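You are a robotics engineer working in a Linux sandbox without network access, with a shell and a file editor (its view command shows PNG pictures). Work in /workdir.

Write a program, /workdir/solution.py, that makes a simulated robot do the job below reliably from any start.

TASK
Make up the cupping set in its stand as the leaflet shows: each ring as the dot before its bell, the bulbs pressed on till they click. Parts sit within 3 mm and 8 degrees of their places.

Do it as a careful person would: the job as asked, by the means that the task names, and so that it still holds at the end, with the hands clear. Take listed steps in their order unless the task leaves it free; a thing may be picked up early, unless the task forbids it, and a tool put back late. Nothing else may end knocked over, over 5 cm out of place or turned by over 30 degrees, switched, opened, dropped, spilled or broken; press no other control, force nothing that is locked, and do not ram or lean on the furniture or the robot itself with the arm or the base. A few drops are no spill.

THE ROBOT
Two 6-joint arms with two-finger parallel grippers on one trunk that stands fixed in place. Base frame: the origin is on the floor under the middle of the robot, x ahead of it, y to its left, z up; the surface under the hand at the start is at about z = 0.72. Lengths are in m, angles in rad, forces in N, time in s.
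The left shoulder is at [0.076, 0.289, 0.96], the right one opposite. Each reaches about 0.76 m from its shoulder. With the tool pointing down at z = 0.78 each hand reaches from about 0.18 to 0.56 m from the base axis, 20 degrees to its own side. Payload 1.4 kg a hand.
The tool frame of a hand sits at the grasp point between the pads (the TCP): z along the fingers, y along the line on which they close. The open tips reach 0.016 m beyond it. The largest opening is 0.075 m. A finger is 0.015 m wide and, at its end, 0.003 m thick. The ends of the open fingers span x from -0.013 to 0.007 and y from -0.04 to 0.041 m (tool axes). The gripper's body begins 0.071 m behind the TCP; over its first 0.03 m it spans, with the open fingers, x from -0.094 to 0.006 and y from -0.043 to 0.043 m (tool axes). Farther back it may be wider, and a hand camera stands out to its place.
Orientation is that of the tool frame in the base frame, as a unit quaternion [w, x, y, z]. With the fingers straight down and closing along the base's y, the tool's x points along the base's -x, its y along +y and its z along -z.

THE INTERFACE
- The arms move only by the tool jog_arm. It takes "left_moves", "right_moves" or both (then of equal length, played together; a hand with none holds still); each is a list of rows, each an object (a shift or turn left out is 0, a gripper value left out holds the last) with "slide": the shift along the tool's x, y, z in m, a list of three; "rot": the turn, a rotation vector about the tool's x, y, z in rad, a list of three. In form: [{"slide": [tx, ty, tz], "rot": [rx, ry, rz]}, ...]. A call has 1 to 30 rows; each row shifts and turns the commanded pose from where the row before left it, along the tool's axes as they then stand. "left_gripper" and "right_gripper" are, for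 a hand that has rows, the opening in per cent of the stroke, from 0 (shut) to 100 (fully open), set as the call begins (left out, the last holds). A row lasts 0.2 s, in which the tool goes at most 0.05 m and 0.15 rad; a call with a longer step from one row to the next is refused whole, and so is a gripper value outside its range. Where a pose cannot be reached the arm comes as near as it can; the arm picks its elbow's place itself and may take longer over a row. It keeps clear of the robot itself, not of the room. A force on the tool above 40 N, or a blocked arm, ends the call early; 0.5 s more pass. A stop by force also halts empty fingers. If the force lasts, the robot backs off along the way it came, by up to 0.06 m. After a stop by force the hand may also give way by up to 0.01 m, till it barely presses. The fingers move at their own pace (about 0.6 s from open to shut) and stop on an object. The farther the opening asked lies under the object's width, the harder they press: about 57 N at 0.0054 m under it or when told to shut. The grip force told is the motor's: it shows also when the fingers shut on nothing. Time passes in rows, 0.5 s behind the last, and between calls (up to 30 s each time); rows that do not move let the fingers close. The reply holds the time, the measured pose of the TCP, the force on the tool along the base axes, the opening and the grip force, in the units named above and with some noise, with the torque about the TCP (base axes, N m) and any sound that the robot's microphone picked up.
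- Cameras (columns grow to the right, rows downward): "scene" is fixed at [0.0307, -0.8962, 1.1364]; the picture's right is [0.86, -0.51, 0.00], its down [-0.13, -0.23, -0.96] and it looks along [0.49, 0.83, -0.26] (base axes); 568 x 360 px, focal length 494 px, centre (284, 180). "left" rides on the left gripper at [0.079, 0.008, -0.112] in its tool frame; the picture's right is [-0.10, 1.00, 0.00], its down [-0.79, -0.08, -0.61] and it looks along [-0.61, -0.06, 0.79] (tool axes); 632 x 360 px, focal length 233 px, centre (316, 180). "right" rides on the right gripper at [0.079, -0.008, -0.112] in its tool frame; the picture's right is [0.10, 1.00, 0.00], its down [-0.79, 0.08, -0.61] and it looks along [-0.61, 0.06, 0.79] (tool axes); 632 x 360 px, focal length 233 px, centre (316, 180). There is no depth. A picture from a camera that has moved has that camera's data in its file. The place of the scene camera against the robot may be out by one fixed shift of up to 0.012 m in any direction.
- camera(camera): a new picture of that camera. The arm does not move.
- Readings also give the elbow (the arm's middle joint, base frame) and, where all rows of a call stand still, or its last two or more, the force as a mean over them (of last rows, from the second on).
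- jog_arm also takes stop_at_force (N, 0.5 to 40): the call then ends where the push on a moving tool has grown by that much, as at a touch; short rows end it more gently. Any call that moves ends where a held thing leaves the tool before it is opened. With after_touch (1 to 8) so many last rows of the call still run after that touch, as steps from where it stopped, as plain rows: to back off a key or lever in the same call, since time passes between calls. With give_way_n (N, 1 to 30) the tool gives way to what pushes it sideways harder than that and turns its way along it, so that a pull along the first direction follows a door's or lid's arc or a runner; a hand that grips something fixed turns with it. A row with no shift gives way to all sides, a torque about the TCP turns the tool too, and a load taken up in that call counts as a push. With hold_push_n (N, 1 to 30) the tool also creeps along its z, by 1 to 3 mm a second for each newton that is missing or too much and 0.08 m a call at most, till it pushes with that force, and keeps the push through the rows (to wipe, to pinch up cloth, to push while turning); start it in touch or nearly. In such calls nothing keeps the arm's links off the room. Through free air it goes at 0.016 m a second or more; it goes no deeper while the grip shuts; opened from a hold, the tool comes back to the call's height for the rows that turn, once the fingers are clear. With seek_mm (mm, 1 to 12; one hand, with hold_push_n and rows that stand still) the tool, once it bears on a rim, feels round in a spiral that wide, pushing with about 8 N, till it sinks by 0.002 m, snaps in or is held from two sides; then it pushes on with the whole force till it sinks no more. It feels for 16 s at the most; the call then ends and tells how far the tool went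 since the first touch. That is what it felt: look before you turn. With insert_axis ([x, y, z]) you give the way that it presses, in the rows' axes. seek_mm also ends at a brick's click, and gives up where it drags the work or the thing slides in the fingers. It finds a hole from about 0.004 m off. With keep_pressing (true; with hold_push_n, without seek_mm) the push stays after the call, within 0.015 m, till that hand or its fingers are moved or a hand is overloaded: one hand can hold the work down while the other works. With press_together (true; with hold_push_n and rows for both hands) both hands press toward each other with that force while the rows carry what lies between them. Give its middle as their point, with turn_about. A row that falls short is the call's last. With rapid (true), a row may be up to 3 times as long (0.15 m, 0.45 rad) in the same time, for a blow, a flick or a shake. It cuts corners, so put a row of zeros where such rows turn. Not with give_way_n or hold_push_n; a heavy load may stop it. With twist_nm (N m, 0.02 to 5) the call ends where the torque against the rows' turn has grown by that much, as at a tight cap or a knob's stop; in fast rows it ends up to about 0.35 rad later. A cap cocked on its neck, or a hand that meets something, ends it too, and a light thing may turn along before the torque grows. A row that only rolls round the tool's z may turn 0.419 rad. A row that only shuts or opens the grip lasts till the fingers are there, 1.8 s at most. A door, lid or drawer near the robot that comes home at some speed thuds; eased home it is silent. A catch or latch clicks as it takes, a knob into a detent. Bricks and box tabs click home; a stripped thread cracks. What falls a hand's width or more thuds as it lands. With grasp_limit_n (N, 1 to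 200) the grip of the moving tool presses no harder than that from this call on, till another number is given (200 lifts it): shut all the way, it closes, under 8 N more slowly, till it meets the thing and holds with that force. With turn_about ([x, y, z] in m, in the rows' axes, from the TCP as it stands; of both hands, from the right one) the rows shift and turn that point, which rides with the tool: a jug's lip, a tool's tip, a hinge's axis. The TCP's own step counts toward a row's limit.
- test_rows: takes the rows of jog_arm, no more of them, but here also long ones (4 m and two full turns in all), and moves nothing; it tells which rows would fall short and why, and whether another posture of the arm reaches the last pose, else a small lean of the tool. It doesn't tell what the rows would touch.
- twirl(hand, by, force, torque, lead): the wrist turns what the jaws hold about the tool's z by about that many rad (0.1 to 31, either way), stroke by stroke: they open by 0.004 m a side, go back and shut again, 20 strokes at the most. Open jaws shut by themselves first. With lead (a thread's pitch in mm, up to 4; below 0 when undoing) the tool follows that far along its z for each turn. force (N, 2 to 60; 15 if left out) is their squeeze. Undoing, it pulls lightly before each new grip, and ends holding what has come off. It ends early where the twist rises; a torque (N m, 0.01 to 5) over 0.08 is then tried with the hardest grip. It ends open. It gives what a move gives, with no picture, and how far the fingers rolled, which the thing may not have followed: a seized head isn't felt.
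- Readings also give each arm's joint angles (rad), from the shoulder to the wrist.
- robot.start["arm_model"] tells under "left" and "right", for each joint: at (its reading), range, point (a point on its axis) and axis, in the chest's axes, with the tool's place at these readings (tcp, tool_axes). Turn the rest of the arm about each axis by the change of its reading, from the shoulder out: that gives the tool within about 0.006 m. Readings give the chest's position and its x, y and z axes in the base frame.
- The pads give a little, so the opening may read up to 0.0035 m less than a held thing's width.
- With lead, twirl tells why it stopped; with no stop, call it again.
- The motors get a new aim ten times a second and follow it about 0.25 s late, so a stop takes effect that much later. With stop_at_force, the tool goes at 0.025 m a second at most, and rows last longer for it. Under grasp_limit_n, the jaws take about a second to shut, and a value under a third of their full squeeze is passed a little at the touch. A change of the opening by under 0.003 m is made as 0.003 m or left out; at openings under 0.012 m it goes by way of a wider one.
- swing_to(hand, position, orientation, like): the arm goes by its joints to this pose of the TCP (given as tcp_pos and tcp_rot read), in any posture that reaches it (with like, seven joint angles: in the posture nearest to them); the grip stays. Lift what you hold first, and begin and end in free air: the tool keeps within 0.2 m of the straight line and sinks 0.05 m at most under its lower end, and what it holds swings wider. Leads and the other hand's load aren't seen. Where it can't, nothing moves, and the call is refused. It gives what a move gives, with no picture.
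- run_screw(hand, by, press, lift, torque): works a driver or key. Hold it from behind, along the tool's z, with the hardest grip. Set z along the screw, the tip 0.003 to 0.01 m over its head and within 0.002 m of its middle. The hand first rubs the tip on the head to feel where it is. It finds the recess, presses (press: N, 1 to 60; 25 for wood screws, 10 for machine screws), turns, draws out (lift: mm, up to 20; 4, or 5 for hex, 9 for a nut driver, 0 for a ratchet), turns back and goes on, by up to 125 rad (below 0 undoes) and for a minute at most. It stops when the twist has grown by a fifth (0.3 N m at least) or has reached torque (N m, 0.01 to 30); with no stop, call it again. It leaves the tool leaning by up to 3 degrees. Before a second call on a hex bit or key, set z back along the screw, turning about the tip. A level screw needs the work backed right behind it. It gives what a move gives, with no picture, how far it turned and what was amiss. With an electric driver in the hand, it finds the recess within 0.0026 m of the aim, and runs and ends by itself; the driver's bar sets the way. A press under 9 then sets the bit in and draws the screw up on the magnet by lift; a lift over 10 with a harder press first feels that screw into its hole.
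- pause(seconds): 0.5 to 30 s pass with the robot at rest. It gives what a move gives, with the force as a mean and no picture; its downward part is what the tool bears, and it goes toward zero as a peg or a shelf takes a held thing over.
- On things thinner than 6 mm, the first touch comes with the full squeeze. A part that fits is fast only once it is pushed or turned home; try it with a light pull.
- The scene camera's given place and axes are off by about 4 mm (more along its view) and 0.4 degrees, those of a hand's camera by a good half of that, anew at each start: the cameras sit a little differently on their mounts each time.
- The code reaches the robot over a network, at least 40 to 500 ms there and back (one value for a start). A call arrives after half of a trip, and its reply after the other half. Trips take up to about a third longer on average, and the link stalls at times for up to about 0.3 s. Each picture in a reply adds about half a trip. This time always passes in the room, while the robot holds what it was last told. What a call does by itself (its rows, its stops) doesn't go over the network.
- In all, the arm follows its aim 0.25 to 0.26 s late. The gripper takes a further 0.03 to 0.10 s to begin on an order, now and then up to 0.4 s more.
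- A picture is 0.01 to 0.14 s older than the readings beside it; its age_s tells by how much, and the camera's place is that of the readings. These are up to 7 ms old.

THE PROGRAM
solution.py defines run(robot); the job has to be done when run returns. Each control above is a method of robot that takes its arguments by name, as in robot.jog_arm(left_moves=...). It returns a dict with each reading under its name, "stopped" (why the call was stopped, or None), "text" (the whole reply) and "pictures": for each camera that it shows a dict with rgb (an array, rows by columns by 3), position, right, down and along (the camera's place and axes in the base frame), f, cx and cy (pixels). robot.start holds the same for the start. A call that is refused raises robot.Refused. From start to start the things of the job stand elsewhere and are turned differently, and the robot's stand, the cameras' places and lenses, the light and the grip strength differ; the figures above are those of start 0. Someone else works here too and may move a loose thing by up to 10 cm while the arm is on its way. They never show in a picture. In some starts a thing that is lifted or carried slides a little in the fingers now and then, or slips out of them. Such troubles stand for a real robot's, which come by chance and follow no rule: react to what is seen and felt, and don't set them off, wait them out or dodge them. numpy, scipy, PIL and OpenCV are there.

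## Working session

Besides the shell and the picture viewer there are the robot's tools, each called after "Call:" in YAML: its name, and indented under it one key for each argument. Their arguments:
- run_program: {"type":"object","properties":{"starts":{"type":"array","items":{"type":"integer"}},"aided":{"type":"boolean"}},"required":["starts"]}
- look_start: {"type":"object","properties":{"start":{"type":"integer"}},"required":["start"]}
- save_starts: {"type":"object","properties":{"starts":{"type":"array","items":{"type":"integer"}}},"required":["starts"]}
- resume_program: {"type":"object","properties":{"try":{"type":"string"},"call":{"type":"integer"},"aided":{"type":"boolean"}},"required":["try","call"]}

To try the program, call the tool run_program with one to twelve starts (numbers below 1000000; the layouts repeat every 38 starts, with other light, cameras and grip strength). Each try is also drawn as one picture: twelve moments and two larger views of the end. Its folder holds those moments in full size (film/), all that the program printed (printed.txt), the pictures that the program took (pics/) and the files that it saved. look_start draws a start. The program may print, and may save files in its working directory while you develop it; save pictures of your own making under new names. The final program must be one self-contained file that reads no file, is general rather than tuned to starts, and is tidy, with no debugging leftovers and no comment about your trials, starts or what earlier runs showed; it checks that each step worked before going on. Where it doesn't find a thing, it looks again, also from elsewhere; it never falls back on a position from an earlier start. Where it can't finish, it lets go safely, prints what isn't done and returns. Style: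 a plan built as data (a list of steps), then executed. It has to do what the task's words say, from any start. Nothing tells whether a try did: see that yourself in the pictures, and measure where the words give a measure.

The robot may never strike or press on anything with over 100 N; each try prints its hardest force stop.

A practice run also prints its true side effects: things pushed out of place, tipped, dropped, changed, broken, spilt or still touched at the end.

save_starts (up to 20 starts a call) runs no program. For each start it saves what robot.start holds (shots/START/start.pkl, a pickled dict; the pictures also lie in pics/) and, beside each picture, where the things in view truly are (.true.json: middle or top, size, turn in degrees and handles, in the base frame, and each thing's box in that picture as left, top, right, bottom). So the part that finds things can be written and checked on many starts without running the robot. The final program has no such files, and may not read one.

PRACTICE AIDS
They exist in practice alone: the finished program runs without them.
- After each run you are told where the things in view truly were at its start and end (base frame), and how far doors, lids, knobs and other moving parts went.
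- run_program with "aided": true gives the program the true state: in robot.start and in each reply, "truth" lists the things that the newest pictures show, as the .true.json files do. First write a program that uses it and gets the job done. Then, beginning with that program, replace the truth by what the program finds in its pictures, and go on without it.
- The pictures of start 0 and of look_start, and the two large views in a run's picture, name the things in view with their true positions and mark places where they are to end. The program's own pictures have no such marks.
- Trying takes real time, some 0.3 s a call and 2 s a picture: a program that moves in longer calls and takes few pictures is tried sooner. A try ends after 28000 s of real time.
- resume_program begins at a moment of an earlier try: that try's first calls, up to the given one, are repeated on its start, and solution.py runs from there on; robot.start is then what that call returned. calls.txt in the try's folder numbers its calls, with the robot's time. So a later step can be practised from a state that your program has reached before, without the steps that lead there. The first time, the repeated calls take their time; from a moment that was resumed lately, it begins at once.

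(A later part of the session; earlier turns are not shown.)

```bash
cd /workdir && ls -la . src runs | head -100 && cat build.py dev.py
```

```text
.:
total 212
drwxr-xr-x  9 agent agent  4096 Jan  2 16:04 .
drwxr-xr-x 22 root  root   4096 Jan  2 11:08 ..
drwxr-xr-x  2 agent agent  4096 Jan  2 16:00 __pycache__
-rw-r--r--  1 agent agent  1999 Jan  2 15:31 ba.py
-rw-r--r--  1 agent agent   142 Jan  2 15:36 build.py
-rw-r--r--  1 agent agent   919 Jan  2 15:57 dev.py
-rw-r--r--  1 agent agent  1167 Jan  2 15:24 exp.py
-rw-r--r--  1 agent agent  3741 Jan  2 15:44 fing.py
-rw-r--r--  1 agent agent  3435 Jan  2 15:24 kin.py
-rw-r--r--  1 agent agent  1821 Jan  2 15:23 kin0.py
-rw-r--r--  1 agent agent  1078 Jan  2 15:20 lay.py
-rw-r--r--  1 agent agent 40070 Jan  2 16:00 main.py
-rw-r--r--  1 agent agent   712 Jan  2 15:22 mont.py
drwxr-xr-x  2 agent agent  4096 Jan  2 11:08 pics
-rw-r--r--  1 agent agent  1369 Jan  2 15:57 replay.py
drwxr-xr-x 25 agent agent  4096 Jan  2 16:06 runs
drwxr-xr-x 42 agent agent  4096 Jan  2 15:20 shots
-rw-r--r--  1 agent agent  1398 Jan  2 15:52 sim.py
-rw-r--r--  1 agent agent  1269 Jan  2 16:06 solution.py
drwxr-xr-x  2 agent agent  4096 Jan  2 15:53 src
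drwxr-xr-x  3 agent agent  4096 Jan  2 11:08 start0
-rw-r--r--  1 agent agent  1477 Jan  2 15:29 t1.py
-rw-r--r--  1 agent agent   761 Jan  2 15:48 t10.py
-rw-r--r--  1 agent agent   916 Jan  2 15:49 t11.py
-rw-r--r--  1 agent agent   546 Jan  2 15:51 t12.py
-rw-r--r--  1 agent agent   706 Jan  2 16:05 t13.py
-rw-r--r--  1 agent agent   922 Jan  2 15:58 t14.py
-rw-r--r--  1 agent agent   505 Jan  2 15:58 t15.py
-rw-r--r--  1 agent agent  1847 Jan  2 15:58 t16.py
-rw-r--r--  1 agent agent   747 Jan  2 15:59 t17.py
-rw-r--r--  1 agent agent    89 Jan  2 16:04 t17b.py
-rw-r--r--  1 agent agent   862 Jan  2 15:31 t2.py
-rw-r--r--  1 agent agent  1650 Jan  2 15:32 t3.py
-rw-r--r--  1 agent agent   442 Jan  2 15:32 t4.py
-rw-r--r--  1 agent agent  1519 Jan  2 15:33 t5.py
-rw-r--r--  1 agent agent   692 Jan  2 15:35 t6.py
-rw-r--r--  1 agent agent   751 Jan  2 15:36 t7.py
-rw-r--r--  1 agent agent   467 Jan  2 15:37 t8.py
-rw-r--r--  1 agent agent  1609 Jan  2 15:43 t9.py
drwxr-xr-x  2 agent agent  4096 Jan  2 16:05 tmp
-rw-r--r--  1 agent agent  4824 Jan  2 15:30 trk0.py
-rw-r--r--  1 agent agent   271 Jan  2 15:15 up.py

runs:
total 100
drwxr-xr-x 25 agent agent 4096 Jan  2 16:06 .
drwxr-xr-x  9 agent agent 4096 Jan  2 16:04 ..
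drwxr-xr-x  3 agent agent 4096 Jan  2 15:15 002_start1
drwxr-xr-x  4 agent agent 4096 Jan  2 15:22 004_start0
drwxr-xr-x  4 agent agent 4096 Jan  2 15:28 005_start0
drwxr-xr-x  4 agent agent 4096 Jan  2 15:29 005_start8
drwxr-xr-x  4 agent agent 4096 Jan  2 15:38 006_start0
drwxr-xr-x  4 agent agent 4096 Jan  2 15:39 006_start6
drwxr-xr-x  4 agent agent 4096 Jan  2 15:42 007_start0
drwxr-xr-x  4 agent agent 4096 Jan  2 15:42 007_start6
drwxr-xr-x  4 agent agent 4096 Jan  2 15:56 008_start13
drwxr-xr-x  4 agent agent 4096 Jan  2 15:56 008_start16
drwxr-xr-x  4 agent agent 4096 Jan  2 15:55 008_start18
drwxr-xr-x  4 agent agent 4096 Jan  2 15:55 008_start2
drwxr-xr-x  4 agent agent 4096 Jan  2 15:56 008_start20
drwxr-xr-x  4 agent agent 4096 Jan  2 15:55 008_start22
drwxr-xr-x  4 agent agent 4096 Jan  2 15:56 008_start24
drwxr-xr-x  4 agent agent 4096 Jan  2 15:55 008_start26
drwxr-xr-x  4 agent agent 4096 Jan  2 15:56 008_start31
drwxr-xr-x  4 agent agent 4096 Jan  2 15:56 008_start4
drwxr-xr-x  4 agent agent 4096 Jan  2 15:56 008_start7
drwxr-xr-x  4 agent agent 4096 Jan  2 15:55 008_start9
drwxr-xr-x  4 agent agent 4096 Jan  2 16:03 009_start13
drwxr-xr-x  4 agent agent 4096 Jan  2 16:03 009_start24
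drwxr-xr-x  4 agent agent 4096 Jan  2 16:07 010_start24

src:
total 60
drwxr-xr-x 2 agent agent 4096 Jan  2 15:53 .
drwxr-xr-x 9 agent agent 4096 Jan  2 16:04 ..
-rw-r--r-- 1 agent agent 4563 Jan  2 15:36 a_geom.py
-rw-r--r-- 1 agent agent 9925 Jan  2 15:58 b_pic.py
-rw-r--r-- 1 agent agent 2883 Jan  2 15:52 c_parts.py
-rw-r--r-- 1 agent agent 3827 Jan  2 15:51 d_hand.py
-rw-r--r-- 1 agent agent 9607 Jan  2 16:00 e_arm.py
-rw-r--r-- 1 agent agent 7749 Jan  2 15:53 f_plan.py
-rw-r--r-- 1 agent agent 1518 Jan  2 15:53 g_job.py
import glob,sys
open('/workdir/main.py','w').write(''.join(open(f).read() for f in sorted(glob.glob('/workdir/src/*.py'))).rstrip('\n')+'\n')
import pickle,time,numpy as np,cv2
np.set_printoptions(precision=2,suppress=True,linewidth=170)
class Logged:
    """records every call"""
    def __init__(s,r): s._r=r;s.start=r.start;s.Refused=r.Refused;s.log=[('start',{},r.start)];s.extra=[];s.tag=""
    def __getattr__(s,n):
        f=getattr(s._r,n)
        def g(**k):
            r=f(**k);s.log.append((n,k,r));return r
        return g
    def save(s): pickle.dump((s.log,s.extra),open('log.pkl','wb'))
def hook(M,R):
    """remember the views of module M"""
    pic=M.Arm.picture;R.views=[]
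    def picture(a):
        v=pic(a);R.views.append((v,dict(i=len(R.log)-1,h=a.side,w=a.width,q=a.q.copy(),hand_eye=a.hand_eye,tag=getattr(R,'tag',''))));return v
    M.Arm.picture=picture
    def save():
        R.extra=[dict(d,C=v.camera,fitted=getattr(v,'fitted',False)) for v,d in R.views]
        pickle.dump((R.log,R.extra),open('log.pkl','wb'))
    R.save=save
```

```bash
cd /workdir && cat src/a_geom.py src/b_pic.py
```

```text
import itertools
from dataclasses import dataclass, field

import cv2
import numpy as np
from scipy.spatial.transform import Rotation

# ---------------------------------------------------------------- poses

UP = np.array([0.0, 0.0, 1.0])
DOWN = np.diag([-1.0, 1.0, -1.0])  # tool axes with the fingers straight down
DEG = np.pi / 180


def turn(axis, angle):
    """Rotation matrices about axis 0, 1 or 2, for one angle or an array of them."""
    c, s = np.cos(angle), np.sin(angle)
    i, j = (axis + 1) % 3, (axis + 2) % 3
    R = np.zeros(np.shape(angle) + (3, 3))
    R[..., axis, axis] = 1
    R[..., i, i] = R[..., j, j] = c
    R[..., j, i], R[..., i, j] = s, -s
    return R


def pose(R=np.eye(3), p=(0, 0, 0)):
    T = np.zeros(np.broadcast_shapes(np.shape(R)[:-2], np.shape(p)[:-1]) + (4, 4))
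    T[..., :3, :3], T[..., :3, 3], T[..., 3, 3] = R, p, 1
    return T


def shifted(T, shift):
    return pose(T[..., :3, :3], T[..., :3, 3] + shift)


def inv(T):
    return np.linalg.inv(T)


def from_twist(v):
    return pose(Rotation.from_rotvec(v[3:]).as_matrix(), v[:3])


def to_twist(T):
    return np.r_[T[:3, 3], Rotation.from_matrix(T[:3, :3]).as_rotvec()]


def carry(T, points):
    return points @ np.swapaxes(T[..., :3, :3], -1, -2) + T[..., None, :3, 3]


def norm(v):
    return np.linalg.norm(v, axis=-1)


def unit(v):
    return v / (norm(v)[..., None] + 1e-12)


def angle_between(a, b):
    return np.arccos(np.clip(np.sum(unit(a) * unit(b), -1), -1, 1))


def bend(a, b):
    """The least rotation that takes direction a to direction b."""
    return Rotation.from_rotvec(unit(np.cross(a, b)) * angle_between(a, b)).as_matrix()


def tool_pose(p, heading, tilt):
    """Fingers leaning from straight down towards `heading` by `tilt`, closing on a level line."""
    return pose(turn(2, heading) @ turn(1, -tilt) @ DOWN, p)


def between(A, B, share):
    v = to_twist(inv(A) @ B)
    return A @ from_twist(v * share)


# ---------------------------------------------------------------- the arm's chain
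# Angles are counted from the posture with a square elbow and the fingers down. The chain starts
# on the first joint's axis at the height of the shoulder.

JOINT_AXES = (2, 1, 1, 1, 0, 2)
LINKS = np.array([(0, 0, 0), (.02, 0, 0), (0, 0, .264), (.245, 0, .06), (0, 0, -.0739), (0, 0, 0)])
FLANGE = pose(DOWN, (-.044, 0, -.1664))
LOW = np.array([-2.5, -1.535, -1.535, -3.106, -1.53, -2.059])
HIGH = np.array([2.5, 2.059, 1.483, -.035, 1.53, 2.059])
MASSES = ((1.3, (0, 0, .13)), (1.0, (.12, 0, .05)), (.45, (0, 0, -.04)), (.4, (0, 0, 0)), (.7, (0, 0, -.06)))


def chain(q):
    """The frames of the six joints and of the tool."""
    frames, T = [], np.eye(4)
    for j, axis in enumerate(JOINT_AXES):
        T = T @ pose(turn(axis, q[..., j]), LINKS[j])
        frames.append(T)
    return frames + [T @ FLANGE]


def forward(q):
    return chain(q)[-1]


def jacobian(q):
    """The tool's shift and turn per joint angle, in the chain's base axes."""
    frames = chain(q)
    axes = np.array([F[:3, a] for F, a in zip(frames, JOINT_AXES)])
    levers = frames[-1][:3, 3] - np.array([F[:3, 3] for F in frames[:6]])
    return np.hstack([np.cross(axes, levers), axes]).T


def backward(T):
    """Joint angles with the elbow up for tool poses; NaN where out of reach."""
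    R = T[..., :3, :3]
    wrist = T[..., :3, 3] - .044 * R[..., 0] - .1664 * R[..., 2]
    swing = np.arctan2(wrist[..., 1], wrist[..., 0])
    Q = turn(2, -swing) @ R @ DOWN
    pitch = np.arctan2(Q[..., 0, 2], Q[..., 2, 2])
    x = norm(wrist[..., :2]) + .0739 * np.sin(pitch) - .02
    z = wrist[..., 2] + .0739 * np.cos(pitch)
    upper, fore = .264, np.hypot(.245, .06)
    c = (x * x + z * z - upper ** 2 - fore ** 2) / (2 * upper * fore)
    elbow = np.where(abs(c) < 1, np.arccos(np.clip(c, -1, 1)), np.nan)
    shoulder = np.arctan2(x, z) - np.arctan2(fore * np.sin(elbow), upper + fore * c)
    elbow = elbow - np.arctan2(.245, .06)
    return np.stack([swing, shoulder, elbow, pitch - shoulder - elbow,
                     -np.arcsin(np.clip(Q[..., 1, 2], -1, 1)), np.arctan2(Q[..., 1, 0], Q[..., 1, 1])], -1)


def weight_torques(q):
    frames = chain(q)
    torques = np.zeros(q.shape)
    for k, (mass, centre) in enumerate(MASSES, 1):
        at = frames[k][..., :3, :3] @ np.array(centre, float) + frames[k][..., :3, 3]
        for j in range(1, k + 1):
            moment = np.cross(at - frames[j][..., :3, 3], -9.81 * mass * UP)
            torques[..., j] += np.sum(moment * frames[j][..., :3, JOINT_AXES[j]], -1)
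    return torques


# ---------------------------------------------------------------- the stand and its board
# The world frame has its origin on the floor under the middle of the stand, x towards its back row.

TABLE_Z, BOARD_Z, STAND_Z = .720, .728, .752
STAND = (-.068, .068, -.135, .135)
BOARD = (-.150, .160, -.250, .250)
SEAT_X, DOT_X, DOT_RADIUS, SEAT_DEPTH = -.022, -.059, .005, .007
SEAT_Y = (.108, .047, -.021, -.096)
BELL_RADII = (.015, .019, .023, .027)
BOTTLE_HOLE, MUSHROOM_HOLE = (.044, .070, .0168), (.044, -.060, .0068)


def inside(box, p, margin=0.0):
    return ((p[..., 0] > box[0] - margin) & (p[..., 0] < box[1] + margin)
            & (p[..., 1] > box[2] - margin) & (p[..., 1] < box[3] + margin))


def ground(p):
    return np.where(inside(STAND, p), STAND_Z, np.where(inside(BOARD, p), BOARD_Z, TABLE_Z))


def circle(count):
    t = (np.arange(count) + .5) * 2 * np.pi / count
    return np.c_[np.cos(t), np.sin(t), 0 * t]


def landmark_edges():
    """Points on the edges of the stand and the board, with their outward direction and kind."""
    points, outward, kinds = [], [], []

    def add(p, out, kind):
        points.append(p)
        outward.append(np.broadcast_to(out, p.shape))
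        kinds.extend([kind] * len(p))

    for (x0, x1, y0, y1), z, kind, step in ((STAND, STAND_Z, "stand", .006), (BOARD, BOARD_Z, "board", .008)):
        corners = np.array([(x0, y0, z), (x1, y0, z), (x1, y1, z), (x0, y1, z)])
        for a, b in zip(corners, np.roll(corners, -1, 0)):
            share = np.linspace(0, 1, int(norm(b - a) / step))[1:-1, None]
            add(a + share * (b - a), np.cross(unit(b - a), UP), kind)
    for y, radius in zip(SEAT_Y, BELL_RADII):
        add((SEAT_X, y, STAND_Z) + (radius + .0003) * circle(30), circle(30), "hole")
        add((DOT_X, y, STAND_Z) + DOT_RADIUS * circle(12), circle(12), "dot")
    for x, y, radius in (BOTTLE_HOLE, MUSHROOM_HOLE):
        add((x, y, STAND_Z) + radius * circle(24), circle(24), "hole")
    return np.vstack(points), np.vstack(outward), np.array(kinds)


EDGE_POINTS, EDGE_OUTWARD, EDGE_KINDS = landmark_edges()


# ---------------------------------------------------------------- pictures

class View:
    """A picture of a hand's camera, with the camera's pose and the pixels that the hand hides."""

    def __init__(self, picture, camera):
        self.rgb = cv2.GaussianBlur(picture["rgb"].astype(np.float32), (0, 0), .6)
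        self.f, self.centre = picture["f"], np.array([picture["cx"], picture["cy"]])
        self.size = np.array(self.rgb.shape[1::-1])
        self.camera = camera
        self.hidden = np.zeros(self.rgb.shape[:2], np.uint8)

    def project(self, points, camera=None):
        camera = self.camera if camera is None else camera
        c = (points - camera[:3, 3]) @ camera[:3, :3]
        return c[..., :2] / np.maximum(c[..., 2:], 1e-3) * self.f + self.centre

    def sample(self, image, pixels):
        flat = np.clip(pixels.reshape(-1, 2) - .5, -10, 5000).astype(np.float32)
        padded = np.resize(flat, (len(flat) // 1000 + 1, 1000, 2))
        values = cv2.remap(image, padded, None, cv2.INTER_LINEAR, borderMode=cv2.BORDER_REPLICATE)
        return values.reshape(-1, *image.shape[2:])[:len(flat)].reshape(pixels.shape[:-1] + image.shape[2:])

    def open_at(self, pixels, hidden=None):
        within = np.all((pixels > 3) & (pixels < self.size - 3), -1)
        index = np.clip(pixels, 0, self.size - 1).astype(int)
        return within & ((self.hidden if hidden is None else hidden)[index[..., 1], index[..., 0]] == 0)

    def paint(self, mask, points, margin):
        """Marks the convex outline of the points, grown by `margin` pixels."""
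        ahead = (points - self.camera[:3, 3]) @ self.camera[:3, 2] > .01
        if ahead.sum() > 2:
            hull = cv2.convexHull(np.clip(self.project(points[ahead]), -3000, 3000).astype(np.int32))
            cv2.fillConvexPoly(mask, hull, 1)
            cv2.polylines(mask, [hull], True, 1, 2 * margin + 1)

    def behind_stand(self, points):
        ray = self.camera[:3, 3] - points
        share = (STAND_Z - points[..., 2:]) / ray[..., 2:]
        blocked = inside(STAND, points + share * ray, .001) | inside(STAND, points + share / 2 * ray)
        return blocked & (share[..., 0] > 0)

    def across(self, points, along, out, camera):
        """Where edge points show, and the directions in the picture that cross the edge outwards."""
        pixels = self.project(points, camera)
        normals = unit(self.project(points + 1e-4 * along, camera) - pixels)[:, ::-1] * (1, -1)
        outward = np.sum((self.project(points + 1e-4 * out, camera) - pixels) * normals, 1)
        return pixels, normals * np.where(outward < 0, -1, 1)[:, None]

    def profiles(self, image, pixels, normals, reach):
        """Values across edges, from inside to outside, in steps of half a pixel."""
        steps = np.arange(-reach - 1, reach + 1.01, .5)
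        across = pixels[:, None] + steps[:, None] * normals[:, None]
        along = (normals[:, ::-1] * (1, -1))[:, None]
        return sum(self.sample(image, across + k * along) for k in (-1, 0, 1)) / 3


def strongest(response, reach, least):
    """Where each row of edge responses peaks, in pixels from its middle, and whether it does."""
    steps = np.linspace(-reach, reach, response.shape[1])
    best = np.clip(np.argmax(response * np.exp(-.3 * (steps / reach) ** 2), 1), 1, len(steps) - 2)
    a, b, c = (response[np.arange(len(best)), best + k] for k in (-1, 0, 1))
    return steps[best] + .25 * (a - c) / np.minimum(a - 2 * b + c, -1e-6), (b >= a) & (b >= c) & (b > least)


def robust_fit(misses, start, information, scale, rounds=3):
    """Gauss-Newton fit of small changes to edge misses in pixels, with a prior at zero.

    Returns the changes, the misses left and the information that the edges alone give."""
    x = np.array(start, float)
    for _ in range(rounds):
        r = misses(x)
        J = np.array([misses(x + 1e-5 * e) - r for e in np.eye(len(x))]).T / 1e-5
        weights = 1 / (1 + (r / scale) ** 2) ** 2 / max(scale, .7) ** 2
        H = J.T @ (J * weights[:, None])
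        x = x - np.linalg.solve(H + information, J.T @ (weights * r) + information @ x)
    return x, misses(x), H


def track_stand(view, guess, spread, reaches, hidden=None):
    """Fits the camera's pose to the edges of the stand and the board.

    `spread` is the covariance of `guess`. Returns the pose, the information on it, the number of
    edge points that fit and the number in sight."""
    x, H, fitting, in_sight = np.zeros(6), np.zeros((6, 6)), 0, 0
    facing = np.sum(unit(guess[:3, 3] - EDGE_POINTS) * EDGE_OUTWARD, 1)
    usable = ~((EDGE_KINDS == "hole") & (facing > -.15))
    view.camera = guess
    usable &= ~(view.behind_stand(EDGE_POINTS) & (EDGE_KINDS == "board"))
    for reach in reaches:
        camera = guess @ from_twist(x)
        pixels = view.project(EDGE_POINTS, camera)
        chosen = np.flatnonzero(usable & view.open_at(pixels, hidden))
        if len(chosen) < 12:
            return guess, np.zeros((6, 6)), 0, len(chosen)
        points, out = EDGE_POINTS[chosen], EDGE_OUTWARD[chosen]
        pixels, normals = view.across(points, np.cross(UP, out), out, camera)
        values = view.profiles(view.rgb, pixels, normals, reach)
        step = (values[:, 4:] - values[:, :-4]) / (values.mean(1, keepdims=True) + 15)
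        light, kind = step.mean(2), EDGE_KINDS[chosen, None]
        response = np.select([kind == "dot", kind == "hole", (kind == "board") | (facing[chosen, None] > .1)],
                             [1.5 * norm(step - light[..., None]), light, -light], step[..., 2])
        offsets, found = strongest(response, reach, .06)
        points, normals, seen = points[found], normals[found], (pixels + offsets[:, None] * normals)[found]
        x, left, H = robust_fit(lambda v: np.sum((view.project(points, guess @ from_twist(v)) - seen) * normals, 1),
                                x, np.linalg.inv(spread), reach / 3)
        fitting, in_sight = int(np.sum(abs(left) < .8)), len(chosen)
    return guess @ from_twist(x), H, fitting, in_sight


def wood_scores(view, camera, points, cell):
    """For a level grid of points, how much each looks like the stand's middle: wood with a pale rim all round."""
    pixels = view.project(points, camera)
    seen = view.open_at(pixels).astype(np.float32)
    rgb = view.sample(view.rgb, pixels) + 10
    warmth = np.log(rgb[..., 0] / rgb[..., 2]) * seen

    def mean(x, y, depth, width):
        size, shift = (int(width / cell), int(depth / cell)), (-round(x / cell), -round(y / cell))
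        share = np.roll(cv2.blur(seen, size), shift, (0, 1))
        return np.where(share > .25, np.roll(cv2.blur(warmth, size), shift, (0, 1)) / (share + 1e-6), np.nan)

    wood = np.stack([mean(x, y, .06, .09) for x in (-.034, .034) for y in (-.088, 0, .088)])
    rim = np.stack([mean(-.1, 0, .03, .26), mean(.1, 0, .03, .26), mean(0, -.16, .13, .03), mean(0, .16, .13, .03)])
    contrast = np.nan_to_num(wood[:, None] - rim[None], nan=0)
    return np.minimum(contrast, .7).mean((0, 1)) + .3 * contrast.min((0, 1))


def stand_candidates(view, centre, yaws, nods):
    """Likely poses of the camera against the stand, the best first. The stand is looked for around `centre`."""
    cell, found = .006, []
    grid = np.stack(np.meshgrid(np.arange(-.3, .3, cell), np.arange(-.5, .5, cell), [0], indexing="ij"), -1)[:, :, 0]
    for yaw, nod in itertools.product(yaws, nods):
        camera = view.camera @ pose(turn(0, nod))
        points = grid @ turn(2, yaw).T + (*centre, STAND_Z - .006)
        scores = wood_scores(view, camera, points, cell)
        best = np.unravel_index(np.argmax(scores), scores.shape)
        found.append((scores[best], inv(pose(turn(2, yaw), points[best] * (1, 1, 0))) @ camera))
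    return [camera for _, camera in sorted(found, key=lambda f: -f[0])[:8]]
```

```bash
cd /workdir && cat src/c_parts.py src/d_hand.py src/e_arm.py
```

```text
# ---------------------------------------------------------------- the parts
# Every part is a body of revolution. Its frame sits in the middle of its foot, with z along its axis.

@dataclass(eq=False)
class Shape:
    name: str
    look: str
    pieces: list  # convex pieces, each a list of (height, radius) in mm
    grips: list  # (height, radius) in mm where the fingers take it, and how much the planner dislikes that
    squeeze: float  # N

    def __post_init__(self):
        self.pieces = [np.array(p, float) / 1000 for p in self.pieces]
        self.profile = np.vstack(self.pieces)
        self.height, self.radius = self.profile.max(0)
        solid = np.zeros((600, 400), np.uint8)  # half millimetres, from 0.1 m under the foot
        for p in self.pieces:
            corners = np.vstack([(p[0, 0], 0), p, (p[-1, 0], 0)])[:, ::-1] * 2000 + (0, 200)
            cv2.fillPoly(solid, [corners.round().astype(np.int32)], 1)
        outer, inner = (cv2.distanceTransform(m, cv2.DIST_L2, 5) for m in (1 - solid, solid))
        self.distances = (outer - np.maximum(inner - 1, 0)) / 2000

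    def distance(self, P, points):
        local = (points - P[:3, 3]) @ P[:3, :3]
        rows = np.clip(local[..., 2] * 2000 + 200.5, 0, 599).astype(int)
        return self.distances[rows, np.minimum(np.hypot(local[..., 0], local[..., 1]) * 2000 + .5, 399).astype(int)]

    def balls(self):
        z = np.arange(.002, self.height, .006)
        return z[:, None] * UP, np.interp(z, *self.profile[np.argsort(self.profile[:, 0], kind="stable")].T)


def bell(name, radius):
    r = radius * 1000
    dome = [(22 + 20 * np.sin(a), 7.7 + (r - 7.7) * np.cos(a)) for a in np.arange(0, 91, 15) * DEG]
    return Shape(name + " bell", "glass", [[(0, r)] + dome, [(40, 7.7), (51, 7.7)], [(51, 6), (62, 6)]],
                 [(47, 7.7, 0), (15, r, 0)], 20)


def ring(colour):
    return Shape(colour + " ring", colour, [[(0, 12.3), (10, 12.3)]], [(5, 12.3, 0)], 5)


BOTTLE = Shape("oil bottle", "brown", [[(0, 16.3), (57, 16.3), (63, 13), (68, 9)], [(68, 10.7), (86, 10.7)]],
               [(77, 10.7, 0), (48, 16.3, 0)], 25)
MUSHROOM = Shape("mushroom", "green", [[(0, 6.5), (34, 6.5)], [(33, 10), (36, 17), (39, 18.8), (44, 16), (48, 9), (50, 2)]],
                 [(39, 18.8, 0)], 25)
BULB = Shape("bulb", "pink", [[(0, 10.5), (15, 10.5)],
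                              [(29 - 18 * np.cos(a), 18 * np.sin(a)) for a in np.arange(30, 181, 15) * DEG]],
             [(29, 18, 0)], 20)
BELLS = [bell(name, r) for name, r in zip(("tiny", "small", "medium", "large"), BELL_RADII)]
RINGS = [ring(colour) for colour in ("yellow", "green", "blue", "purple")]


@dataclass(eq=False)
class Part:
    shape: Shape
    pose: np.ndarray = None  # None while it is lost
    placed: bool = False

    def middle(self):
        return self.pose[:3, 3] + self.pose[:3, 2] * self.shape.height / 2


# ---------------------------------------------------------------- the hand

FULL_OPENING = .075
FINGER_FRONT = .0058
# A finger from its tip to its root, in the tool frame: z, thickness, x of its back edge.
FINGER = np.array([(15.5, 2.6, -4.8), (8, 4, -11.8), (0, 5.4, -18.6), (-10, 7.1, -24.7), (-20, 11, -31.2),
                   (-30, 15.2, -37.8), (-42, 22, -60), (-52, 29, -88), (-64, 36, -92)]) / 1000


def hand_outline(width):
    """Convex pieces of the hand, as its own camera sees them."""
    pieces = [np.array(list(itertools.product((-.094, .007), (-.05, .05), (-.06, -.10))))]
    for s, ends in itertools.product((-1, 1), (FINGER[:4], FINGER[3:6], FINGER[5:])):
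        corners = [(x, y, z) for z, thick, back in ends
                   for x, y in ((FINGER_FRONT, 0), (FINGER_FRONT, thick), (back, 0), (back, .0025))]
        pieces.append((np.array(corners) + (0, width / 2, 0)) * (1, s, 1))
    return pieces


def hand_balls(width):
    """Balls that cover the hand: their middles in the tool frame, and their radii."""
    finger = []
    for z in np.array([15.5, 11, 5, -3, -12, -21, -30, -41, -52, -62]) / 1000:
        thick, back = (np.interp(-z, -FINGER[:, 0], FINGER[:, k]) for k in (1, 2))
        inset = min(thick / 2, .007) if z < .015 else 0
        for x in np.linspace(FINGER_FRONT - inset, back + inset, 3 if z > -.035 else 5):
            across = {inset, thick - inset} if x > back / 2 else {inset}
            finger += [(x, width / 2 + y, z, inset) for y in across]
    body = [(x, y, -.078, .014) for x in np.linspace(-.084, -.004, 4) for y in (-.034, -.011, .011, .034)]
    body += [(-.044, 0, z, .034) for z in (-.115, -.145, -.175)]
    body += [(x, 0, -.122, .012) for x in (0, .02, .04, .06)] + [(.087, y, -.121, .021) for y in (-.007, .007)]
    balls = np.vstack([finger, np.array(finger) * (1, -1, 1, 1), body])
    return balls[:, :3], balls[:, 3]


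def finger_edges(width):
    """Points on the outline of the open fingers, with the directions along it and out of it."""
    z, thick, back = FINGER[:6].T
    outer, inner = np.c_[0 * z + FINGER_FRONT, thick, z], np.c_[back, 0 * z, z]
    tip = np.array([(FINGER_FRONT, 0, z[0])])
    found = []
    for line, out in ((outer, (0, 1, 0)), (np.vstack([tip, inner]), (0, -1, 0)), (np.vstack([tip, outer[:1]]), UP)):
        for s, (a, b), share in itertools.product((-1, 1), zip(line, line[1:]), (.125, .375, .625, .875)):
            found.append(np.array([a + share * (b - a) + (0, width / 2, 0), unit(b - a), out]) * (1, s, 1))
    return np.swapaxes(found, 0, 1)


def fit_fingers(sightings, mount):
    """The camera's pose in the frame of the fingers, from (view, width) of the empty, open hand."""
    x = np.zeros(6)
    for reach in (10, 7, 4, 3, 2):
        camera, edges = from_twist(x) @ mount, []
        for view, width in sightings:
            points, along, out = finger_edges(width)
            pixels, normals = view.across(points, along, out, camera)
            light = view.rgb.max(2)
            values = view.profiles(light, pixels, normals, reach)
            dark = values[:, :-4]
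            offsets, roughly = strongest((values[:, 4:] - dark) / (dark + 40) * (dark < 130), reach, .3)
            pixels = pixels + offsets[:, None] * normals
            values = view.profiles(light, pixels, normals, 2)
            offsets, found = strongest(values[:, 4:] - values[:, :-4], 2, 25)
            edges.append(np.hstack([points, normals, pixels + offsets[:, None] * normals])[roughly & found])
        points, normals, seen = np.split(np.vstack(edges), (3, 5), 1)
        x, _, _ = robust_fit(lambda v: np.sum((view.project(points, from_twist(v) @ mount) - seen) * normals, 1),
                             x, np.diag(np.repeat([.0023, .004], 3) ** -2), reach / 3, 2)
    return from_twist(x) @ mount


# ---------------------------------------------------------------- an arm and where it truly is

SIDES = {"left": 1, "right": -1}
MOUNTS = {"left": from_twist((.07941, .00773, -.11245, -.4967, -.54725, 1.60191)),
          "right": from_twist((.07934, -.00782, -.11152, -.53367, -.48385, 1.41544))}

# The faults of an arm: shift and turn of its base, joint offsets, shift and turn of the camera on
# the hand, sag per torque and play of each joint. Their usual values and their spreads:
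FAULT_USUAL = np.r_[np.zeros(18), 0, .0005, .0012, .008, .02, 0, .0018, 0, 0, 0, .0007, .0004]
FAULT_SPREAD = np.r_[.05, .05, .008, .015, .02, .08, 1e-4, .015, .02, .06, .04, .06, [.003] * 3, [.004] * 3,
                     1e-5, .0004, .0007, .0015, .006, 1e-5, .0006, .0003, .0003, .0003, .0006, .0006]
UNMODELLED = np.diag(np.repeat([.0004, .001], 3) ** 2)
PLAY_WIDTH = .002


class Arm:
    """Moves one arm, and learns from pictures of the stand how its readings differ from the truth."""

    def __init__(self, robot, side):
        self.robot, self.side = robot, side
        self.home = pose(p=(.06, .3 * SIDES[side], .96))
        self.base = None  # the chain's base in the world frame, once the stand has been found
        self.faults, self.doubt = FAULT_USUAL.copy(), np.diag(FAULT_SPREAD ** 2)
        self.sightings = []
        self.last_fix = None
        self.hand_eye = MOUNTS[side]  # the camera in the frame of the fingers
        self.play, self.q = np.zeros(6), None
        self.read(robot.start)
        self.command = forward(self.q)
        self.opening = self.width

    def read(self, reply):
        s = SIDES[self.side]
        q = np.array(reply[self.side + "_joint angles"])[[0, 1, 3, 4, 5, 6]]
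        q = (q - np.array([0, 0, 1, 1, 1, 0]) * np.pi / 2) * (-s, 1, 1, 1, s, s)
        self.note(q, pose(forward(q)[:3, :3], reply[self.side + "_tcp_pos"] - self.home[:3, 3]))
        self.width = reply[self.side + "_width"]
        self.force = np.array(reply[self.side + "_contact_force"])

    def note(self, q, reading):
        """Takes the joint angles near `q` that give this reading of the tool's pose."""
        for _ in range(2):
            T, J = forward(q), jacobian(q)
            miss = np.r_[reading[:3, 3] - T[:3, 3], to_twist(reading @ inv(T))[3:]]
            q = q + np.linalg.solve(J.T @ J + 1e-5 * np.eye(6), J.T @ miss)
        if self.q is not None:
            self.play = np.clip(self.play + (q - self.q) / PLAY_WIDTH, -1, 1)
        self.q = q

    # -- the model

    def camera_by_model(self, faults, q, play, torques):
        true_q = q + faults[6:12] + faults[18:24] * torques - faults[24:] * play
        return self.base @ from_twist(faults[:6]) @ forward(true_q) @ from_twist(faults[12:18]) @ MOUNTS[self.side]

    def fix(self, q):
        """What the last picture showed beyond the model; it fades with the distance from there."""
        if self.last_fix is None:
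            return np.eye(4)
        return from_twist(self.last_fix[1] * np.exp(-norm(q - self.last_fix[0]) / .3))

    def camera(self):
        return self.camera_by_model(self.faults, self.q, self.play, weight_torques(self.q)) @ self.fix(self.q)

    def tool(self):
        return self.camera() @ inv(self.hand_eye)

    def tool_at(self, q):
        return self.camera_by_model(self.faults, q, 0, weight_torques(q)) @ inv(self.hand_eye)

    def joints_for(self, tools):
        """The joint readings at which the fingers truly have these poses; NaN where out of reach."""
        flange = self.hand_eye @ inv(from_twist(self.faults[12:18]) @ MOUNTS[self.side])
        true_q = backward(inv(self.base @ from_twist(self.faults[:6])) @ tools @ flange)
        return true_q - self.faults[6:12] - self.faults[18:24] * weight_torques(true_q)

    def slack(self, q):
        """How far the joints stay from their ends and the elbow from being stretched."""
        both = np.stack([q, q + self.faults[6:12]])
        room = np.minimum(both - LOW, HIGH - both).min((0, -1))
        return np.nan_to_num(np.minimum(room, (both[..., 2].min(0) + 1.2) / 2), nan=-1)

    def misfits(self, faults, sightings):
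        q, play, torques, seen = (np.array([s[k] for s in sightings]) for k in range(4))
        T = inv(seen) @ self.camera_by_model(faults, q, play, torques)
        return np.hstack([T[:, :3, 3], Rotation.from_matrix(T[:, :3, :3]).as_rotvec()])

    def slopes(self, sightings):
        now = self.misfits(self.faults, sightings)
        changed = [self.misfits(self.faults + 1e-6 * e, sightings) for e in np.eye(len(self.faults))]
        return now, np.moveaxis(np.array(changed) - now, 0, -1) / 1e-6

    def learn(self):
        for _ in range(2):
            misfit, J = self.slopes(self.sightings)
            W = np.array([s[4] for s in self.sightings])
            W = W / (1 + np.einsum("ni,nij,nj->n", misfit, W, misfit) / 30)[:, None, None] if _ else W
            H = np.einsum("nia,nij,njb->ab", J, W, J) + np.diag(FAULT_SPREAD ** -2)
            pull = np.einsum("nia,nij,nj->a", J, W, misfit) + (self.faults - FAULT_USUAL) / FAULT_SPREAD ** 2
            self.doubt = inv(H)
            self.faults = self.faults - self.doubt @ pull

    def picture(self):
        picture = self.robot.camera(camera=self.side)["pictures"][self.side]
        axes = Rotation.from_matrix(np.array([picture[k] for k in ("right", "down", "along")]).T).as_matrix()
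        given = pose(axes, picture["position"])
        self.note(self.q, inv(self.home) @ given @ inv(MOUNTS[self.side]))
        view = View(picture, self.hand_eye)
        for piece in hand_outline(self.width):
            view.paint(view.hidden, piece, 4)
        view.camera = given if self.base is None else self.camera()
        return view

    def find_stand(self):
        view = self.picture()
        given, spread = view.camera, np.diag(np.repeat([.03, .06], 3) ** 2)
        guesses = stand_candidates(view, (.53, 0), np.arange(-20, 21, 5) * DEG, np.arange(-.1, .11, .05))
        fits = [track_stand(view, guess, spread, (14, 10, 7, 4, 2, 2)) for guess in guesses]
        camera, _, fitting, in_sight = max(fits, key=lambda f: f[2])
        if fitting < max(150, .55 * in_sight):
            return None
        seen = camera @ inv(given)
        level = turn(2, np.arctan2(seen[1, 0], seen[0, 0]))
        self.base = pose(level, (camera[:3, 3] - level @ given[:3, 3]) * (1, 1, 0)) @ self.home
        self.take_sighting(view, camera, spread, (3, 2), None)
        return view

    def locate(self, view, hidden=None):
        """Corrects the view's pose, and the arm's model, by the edges of the stand in it."""
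        state = (self.q, self.play, weight_torques(self.q))
        guess = self.camera_by_model(self.faults, *state)
        J = self.slopes([state + (guess,)])[1][0]
        spread = J @ self.doubt @ J.T + UNMODELLED
        for spread in (spread, 25 * spread):
            blur = 1.5 * view.f * (np.sqrt(np.trace(spread[:3, :3])) / .25 + np.sqrt(np.trace(spread[3:, 3:])))
            self.take_sighting(view, guess, spread, [r for r in (14, 10, 7, 5) if r < blur] + [3, 2], hidden)
            if view.fitted:
                break

    def take_sighting(self, view, guess, spread, reaches, hidden):
        camera, H, fitting, in_sight = track_stand(view, guess, spread, reaches, hidden)
        self.last_fix = None
        view.fitted = fitting > max(25, .5 * in_sight)
        if view.fitted:
            camera, H, _, _ = track_stand(view, camera, 400 * spread, (2,), hidden)
            weight = inv(inv(H + 1e-6 * inv(spread)) + UNMODELLED)
            self.sightings = self.sightings[:10] + self.sightings[10:][-50:]
            self.sightings.append((self.q, self.play, weight_torques(self.q), camera, weight))
            self.learn()
            self.last_fix = self.q, UNMODELLED @ weight @ to_twist(inv(self.camera()) @ camera)
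        view.camera = self.camera()

    # -- moves

    def jog(self, commands, step=.045, opening=None, rest=0, **options):
        """Leads the commanded pose through these poses. Returns why it was stopped, or None."""
        rows = []
        for goal in commands:
            v = to_twist(inv(self.command) @ goal)
            count = int(max(norm(v[:3]) / step, norm(v[3:]) / min(.14, 4 * step))) + 1
            path = [self.command @ from_twist(v * k / count) for k in range(count + 1)]
            moves = [to_twist(inv(a) @ b) for a, b in zip(path, path[1:])]
            rows += [{"slide": m[:3].tolist(), "rot": m[3:].tolist()} for m in moves]
            self.command = goal
        rows += [{"slide": [0, 0, 0]}] * rest
        if opening is not None:
            self.opening = opening
            options[self.side + "_gripper"] = float(np.clip(opening / FULL_OPENING, 0, 1) * 100)
        for first in range(0, len(rows), 30):
            reply = self.robot.jog_arm(**{self.side + "_moves": rows[first:first + 30]}, **options)
            self.read(reply)
            self.reply = reply
            if reply["stopped"] or "out of reach" in reply["text"]:
                self.command = forward(self.q)
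                return reply["stopped"] or "out of reach"
        return None

    def follow(self, tools, **options):
        """Moves the fingers through these true poses."""
        return self.jog(forward(self.joints_for(np.array(tools))), **options)

    def correct(self, goal, gain=1.0, **options):
        """Changes the command by what the fingers still miss of this true pose."""
        miss = to_twist(inv(self.tool()) @ goal)
        return self.jog([self.command @ from_twist(miss * gain)], **options)
```

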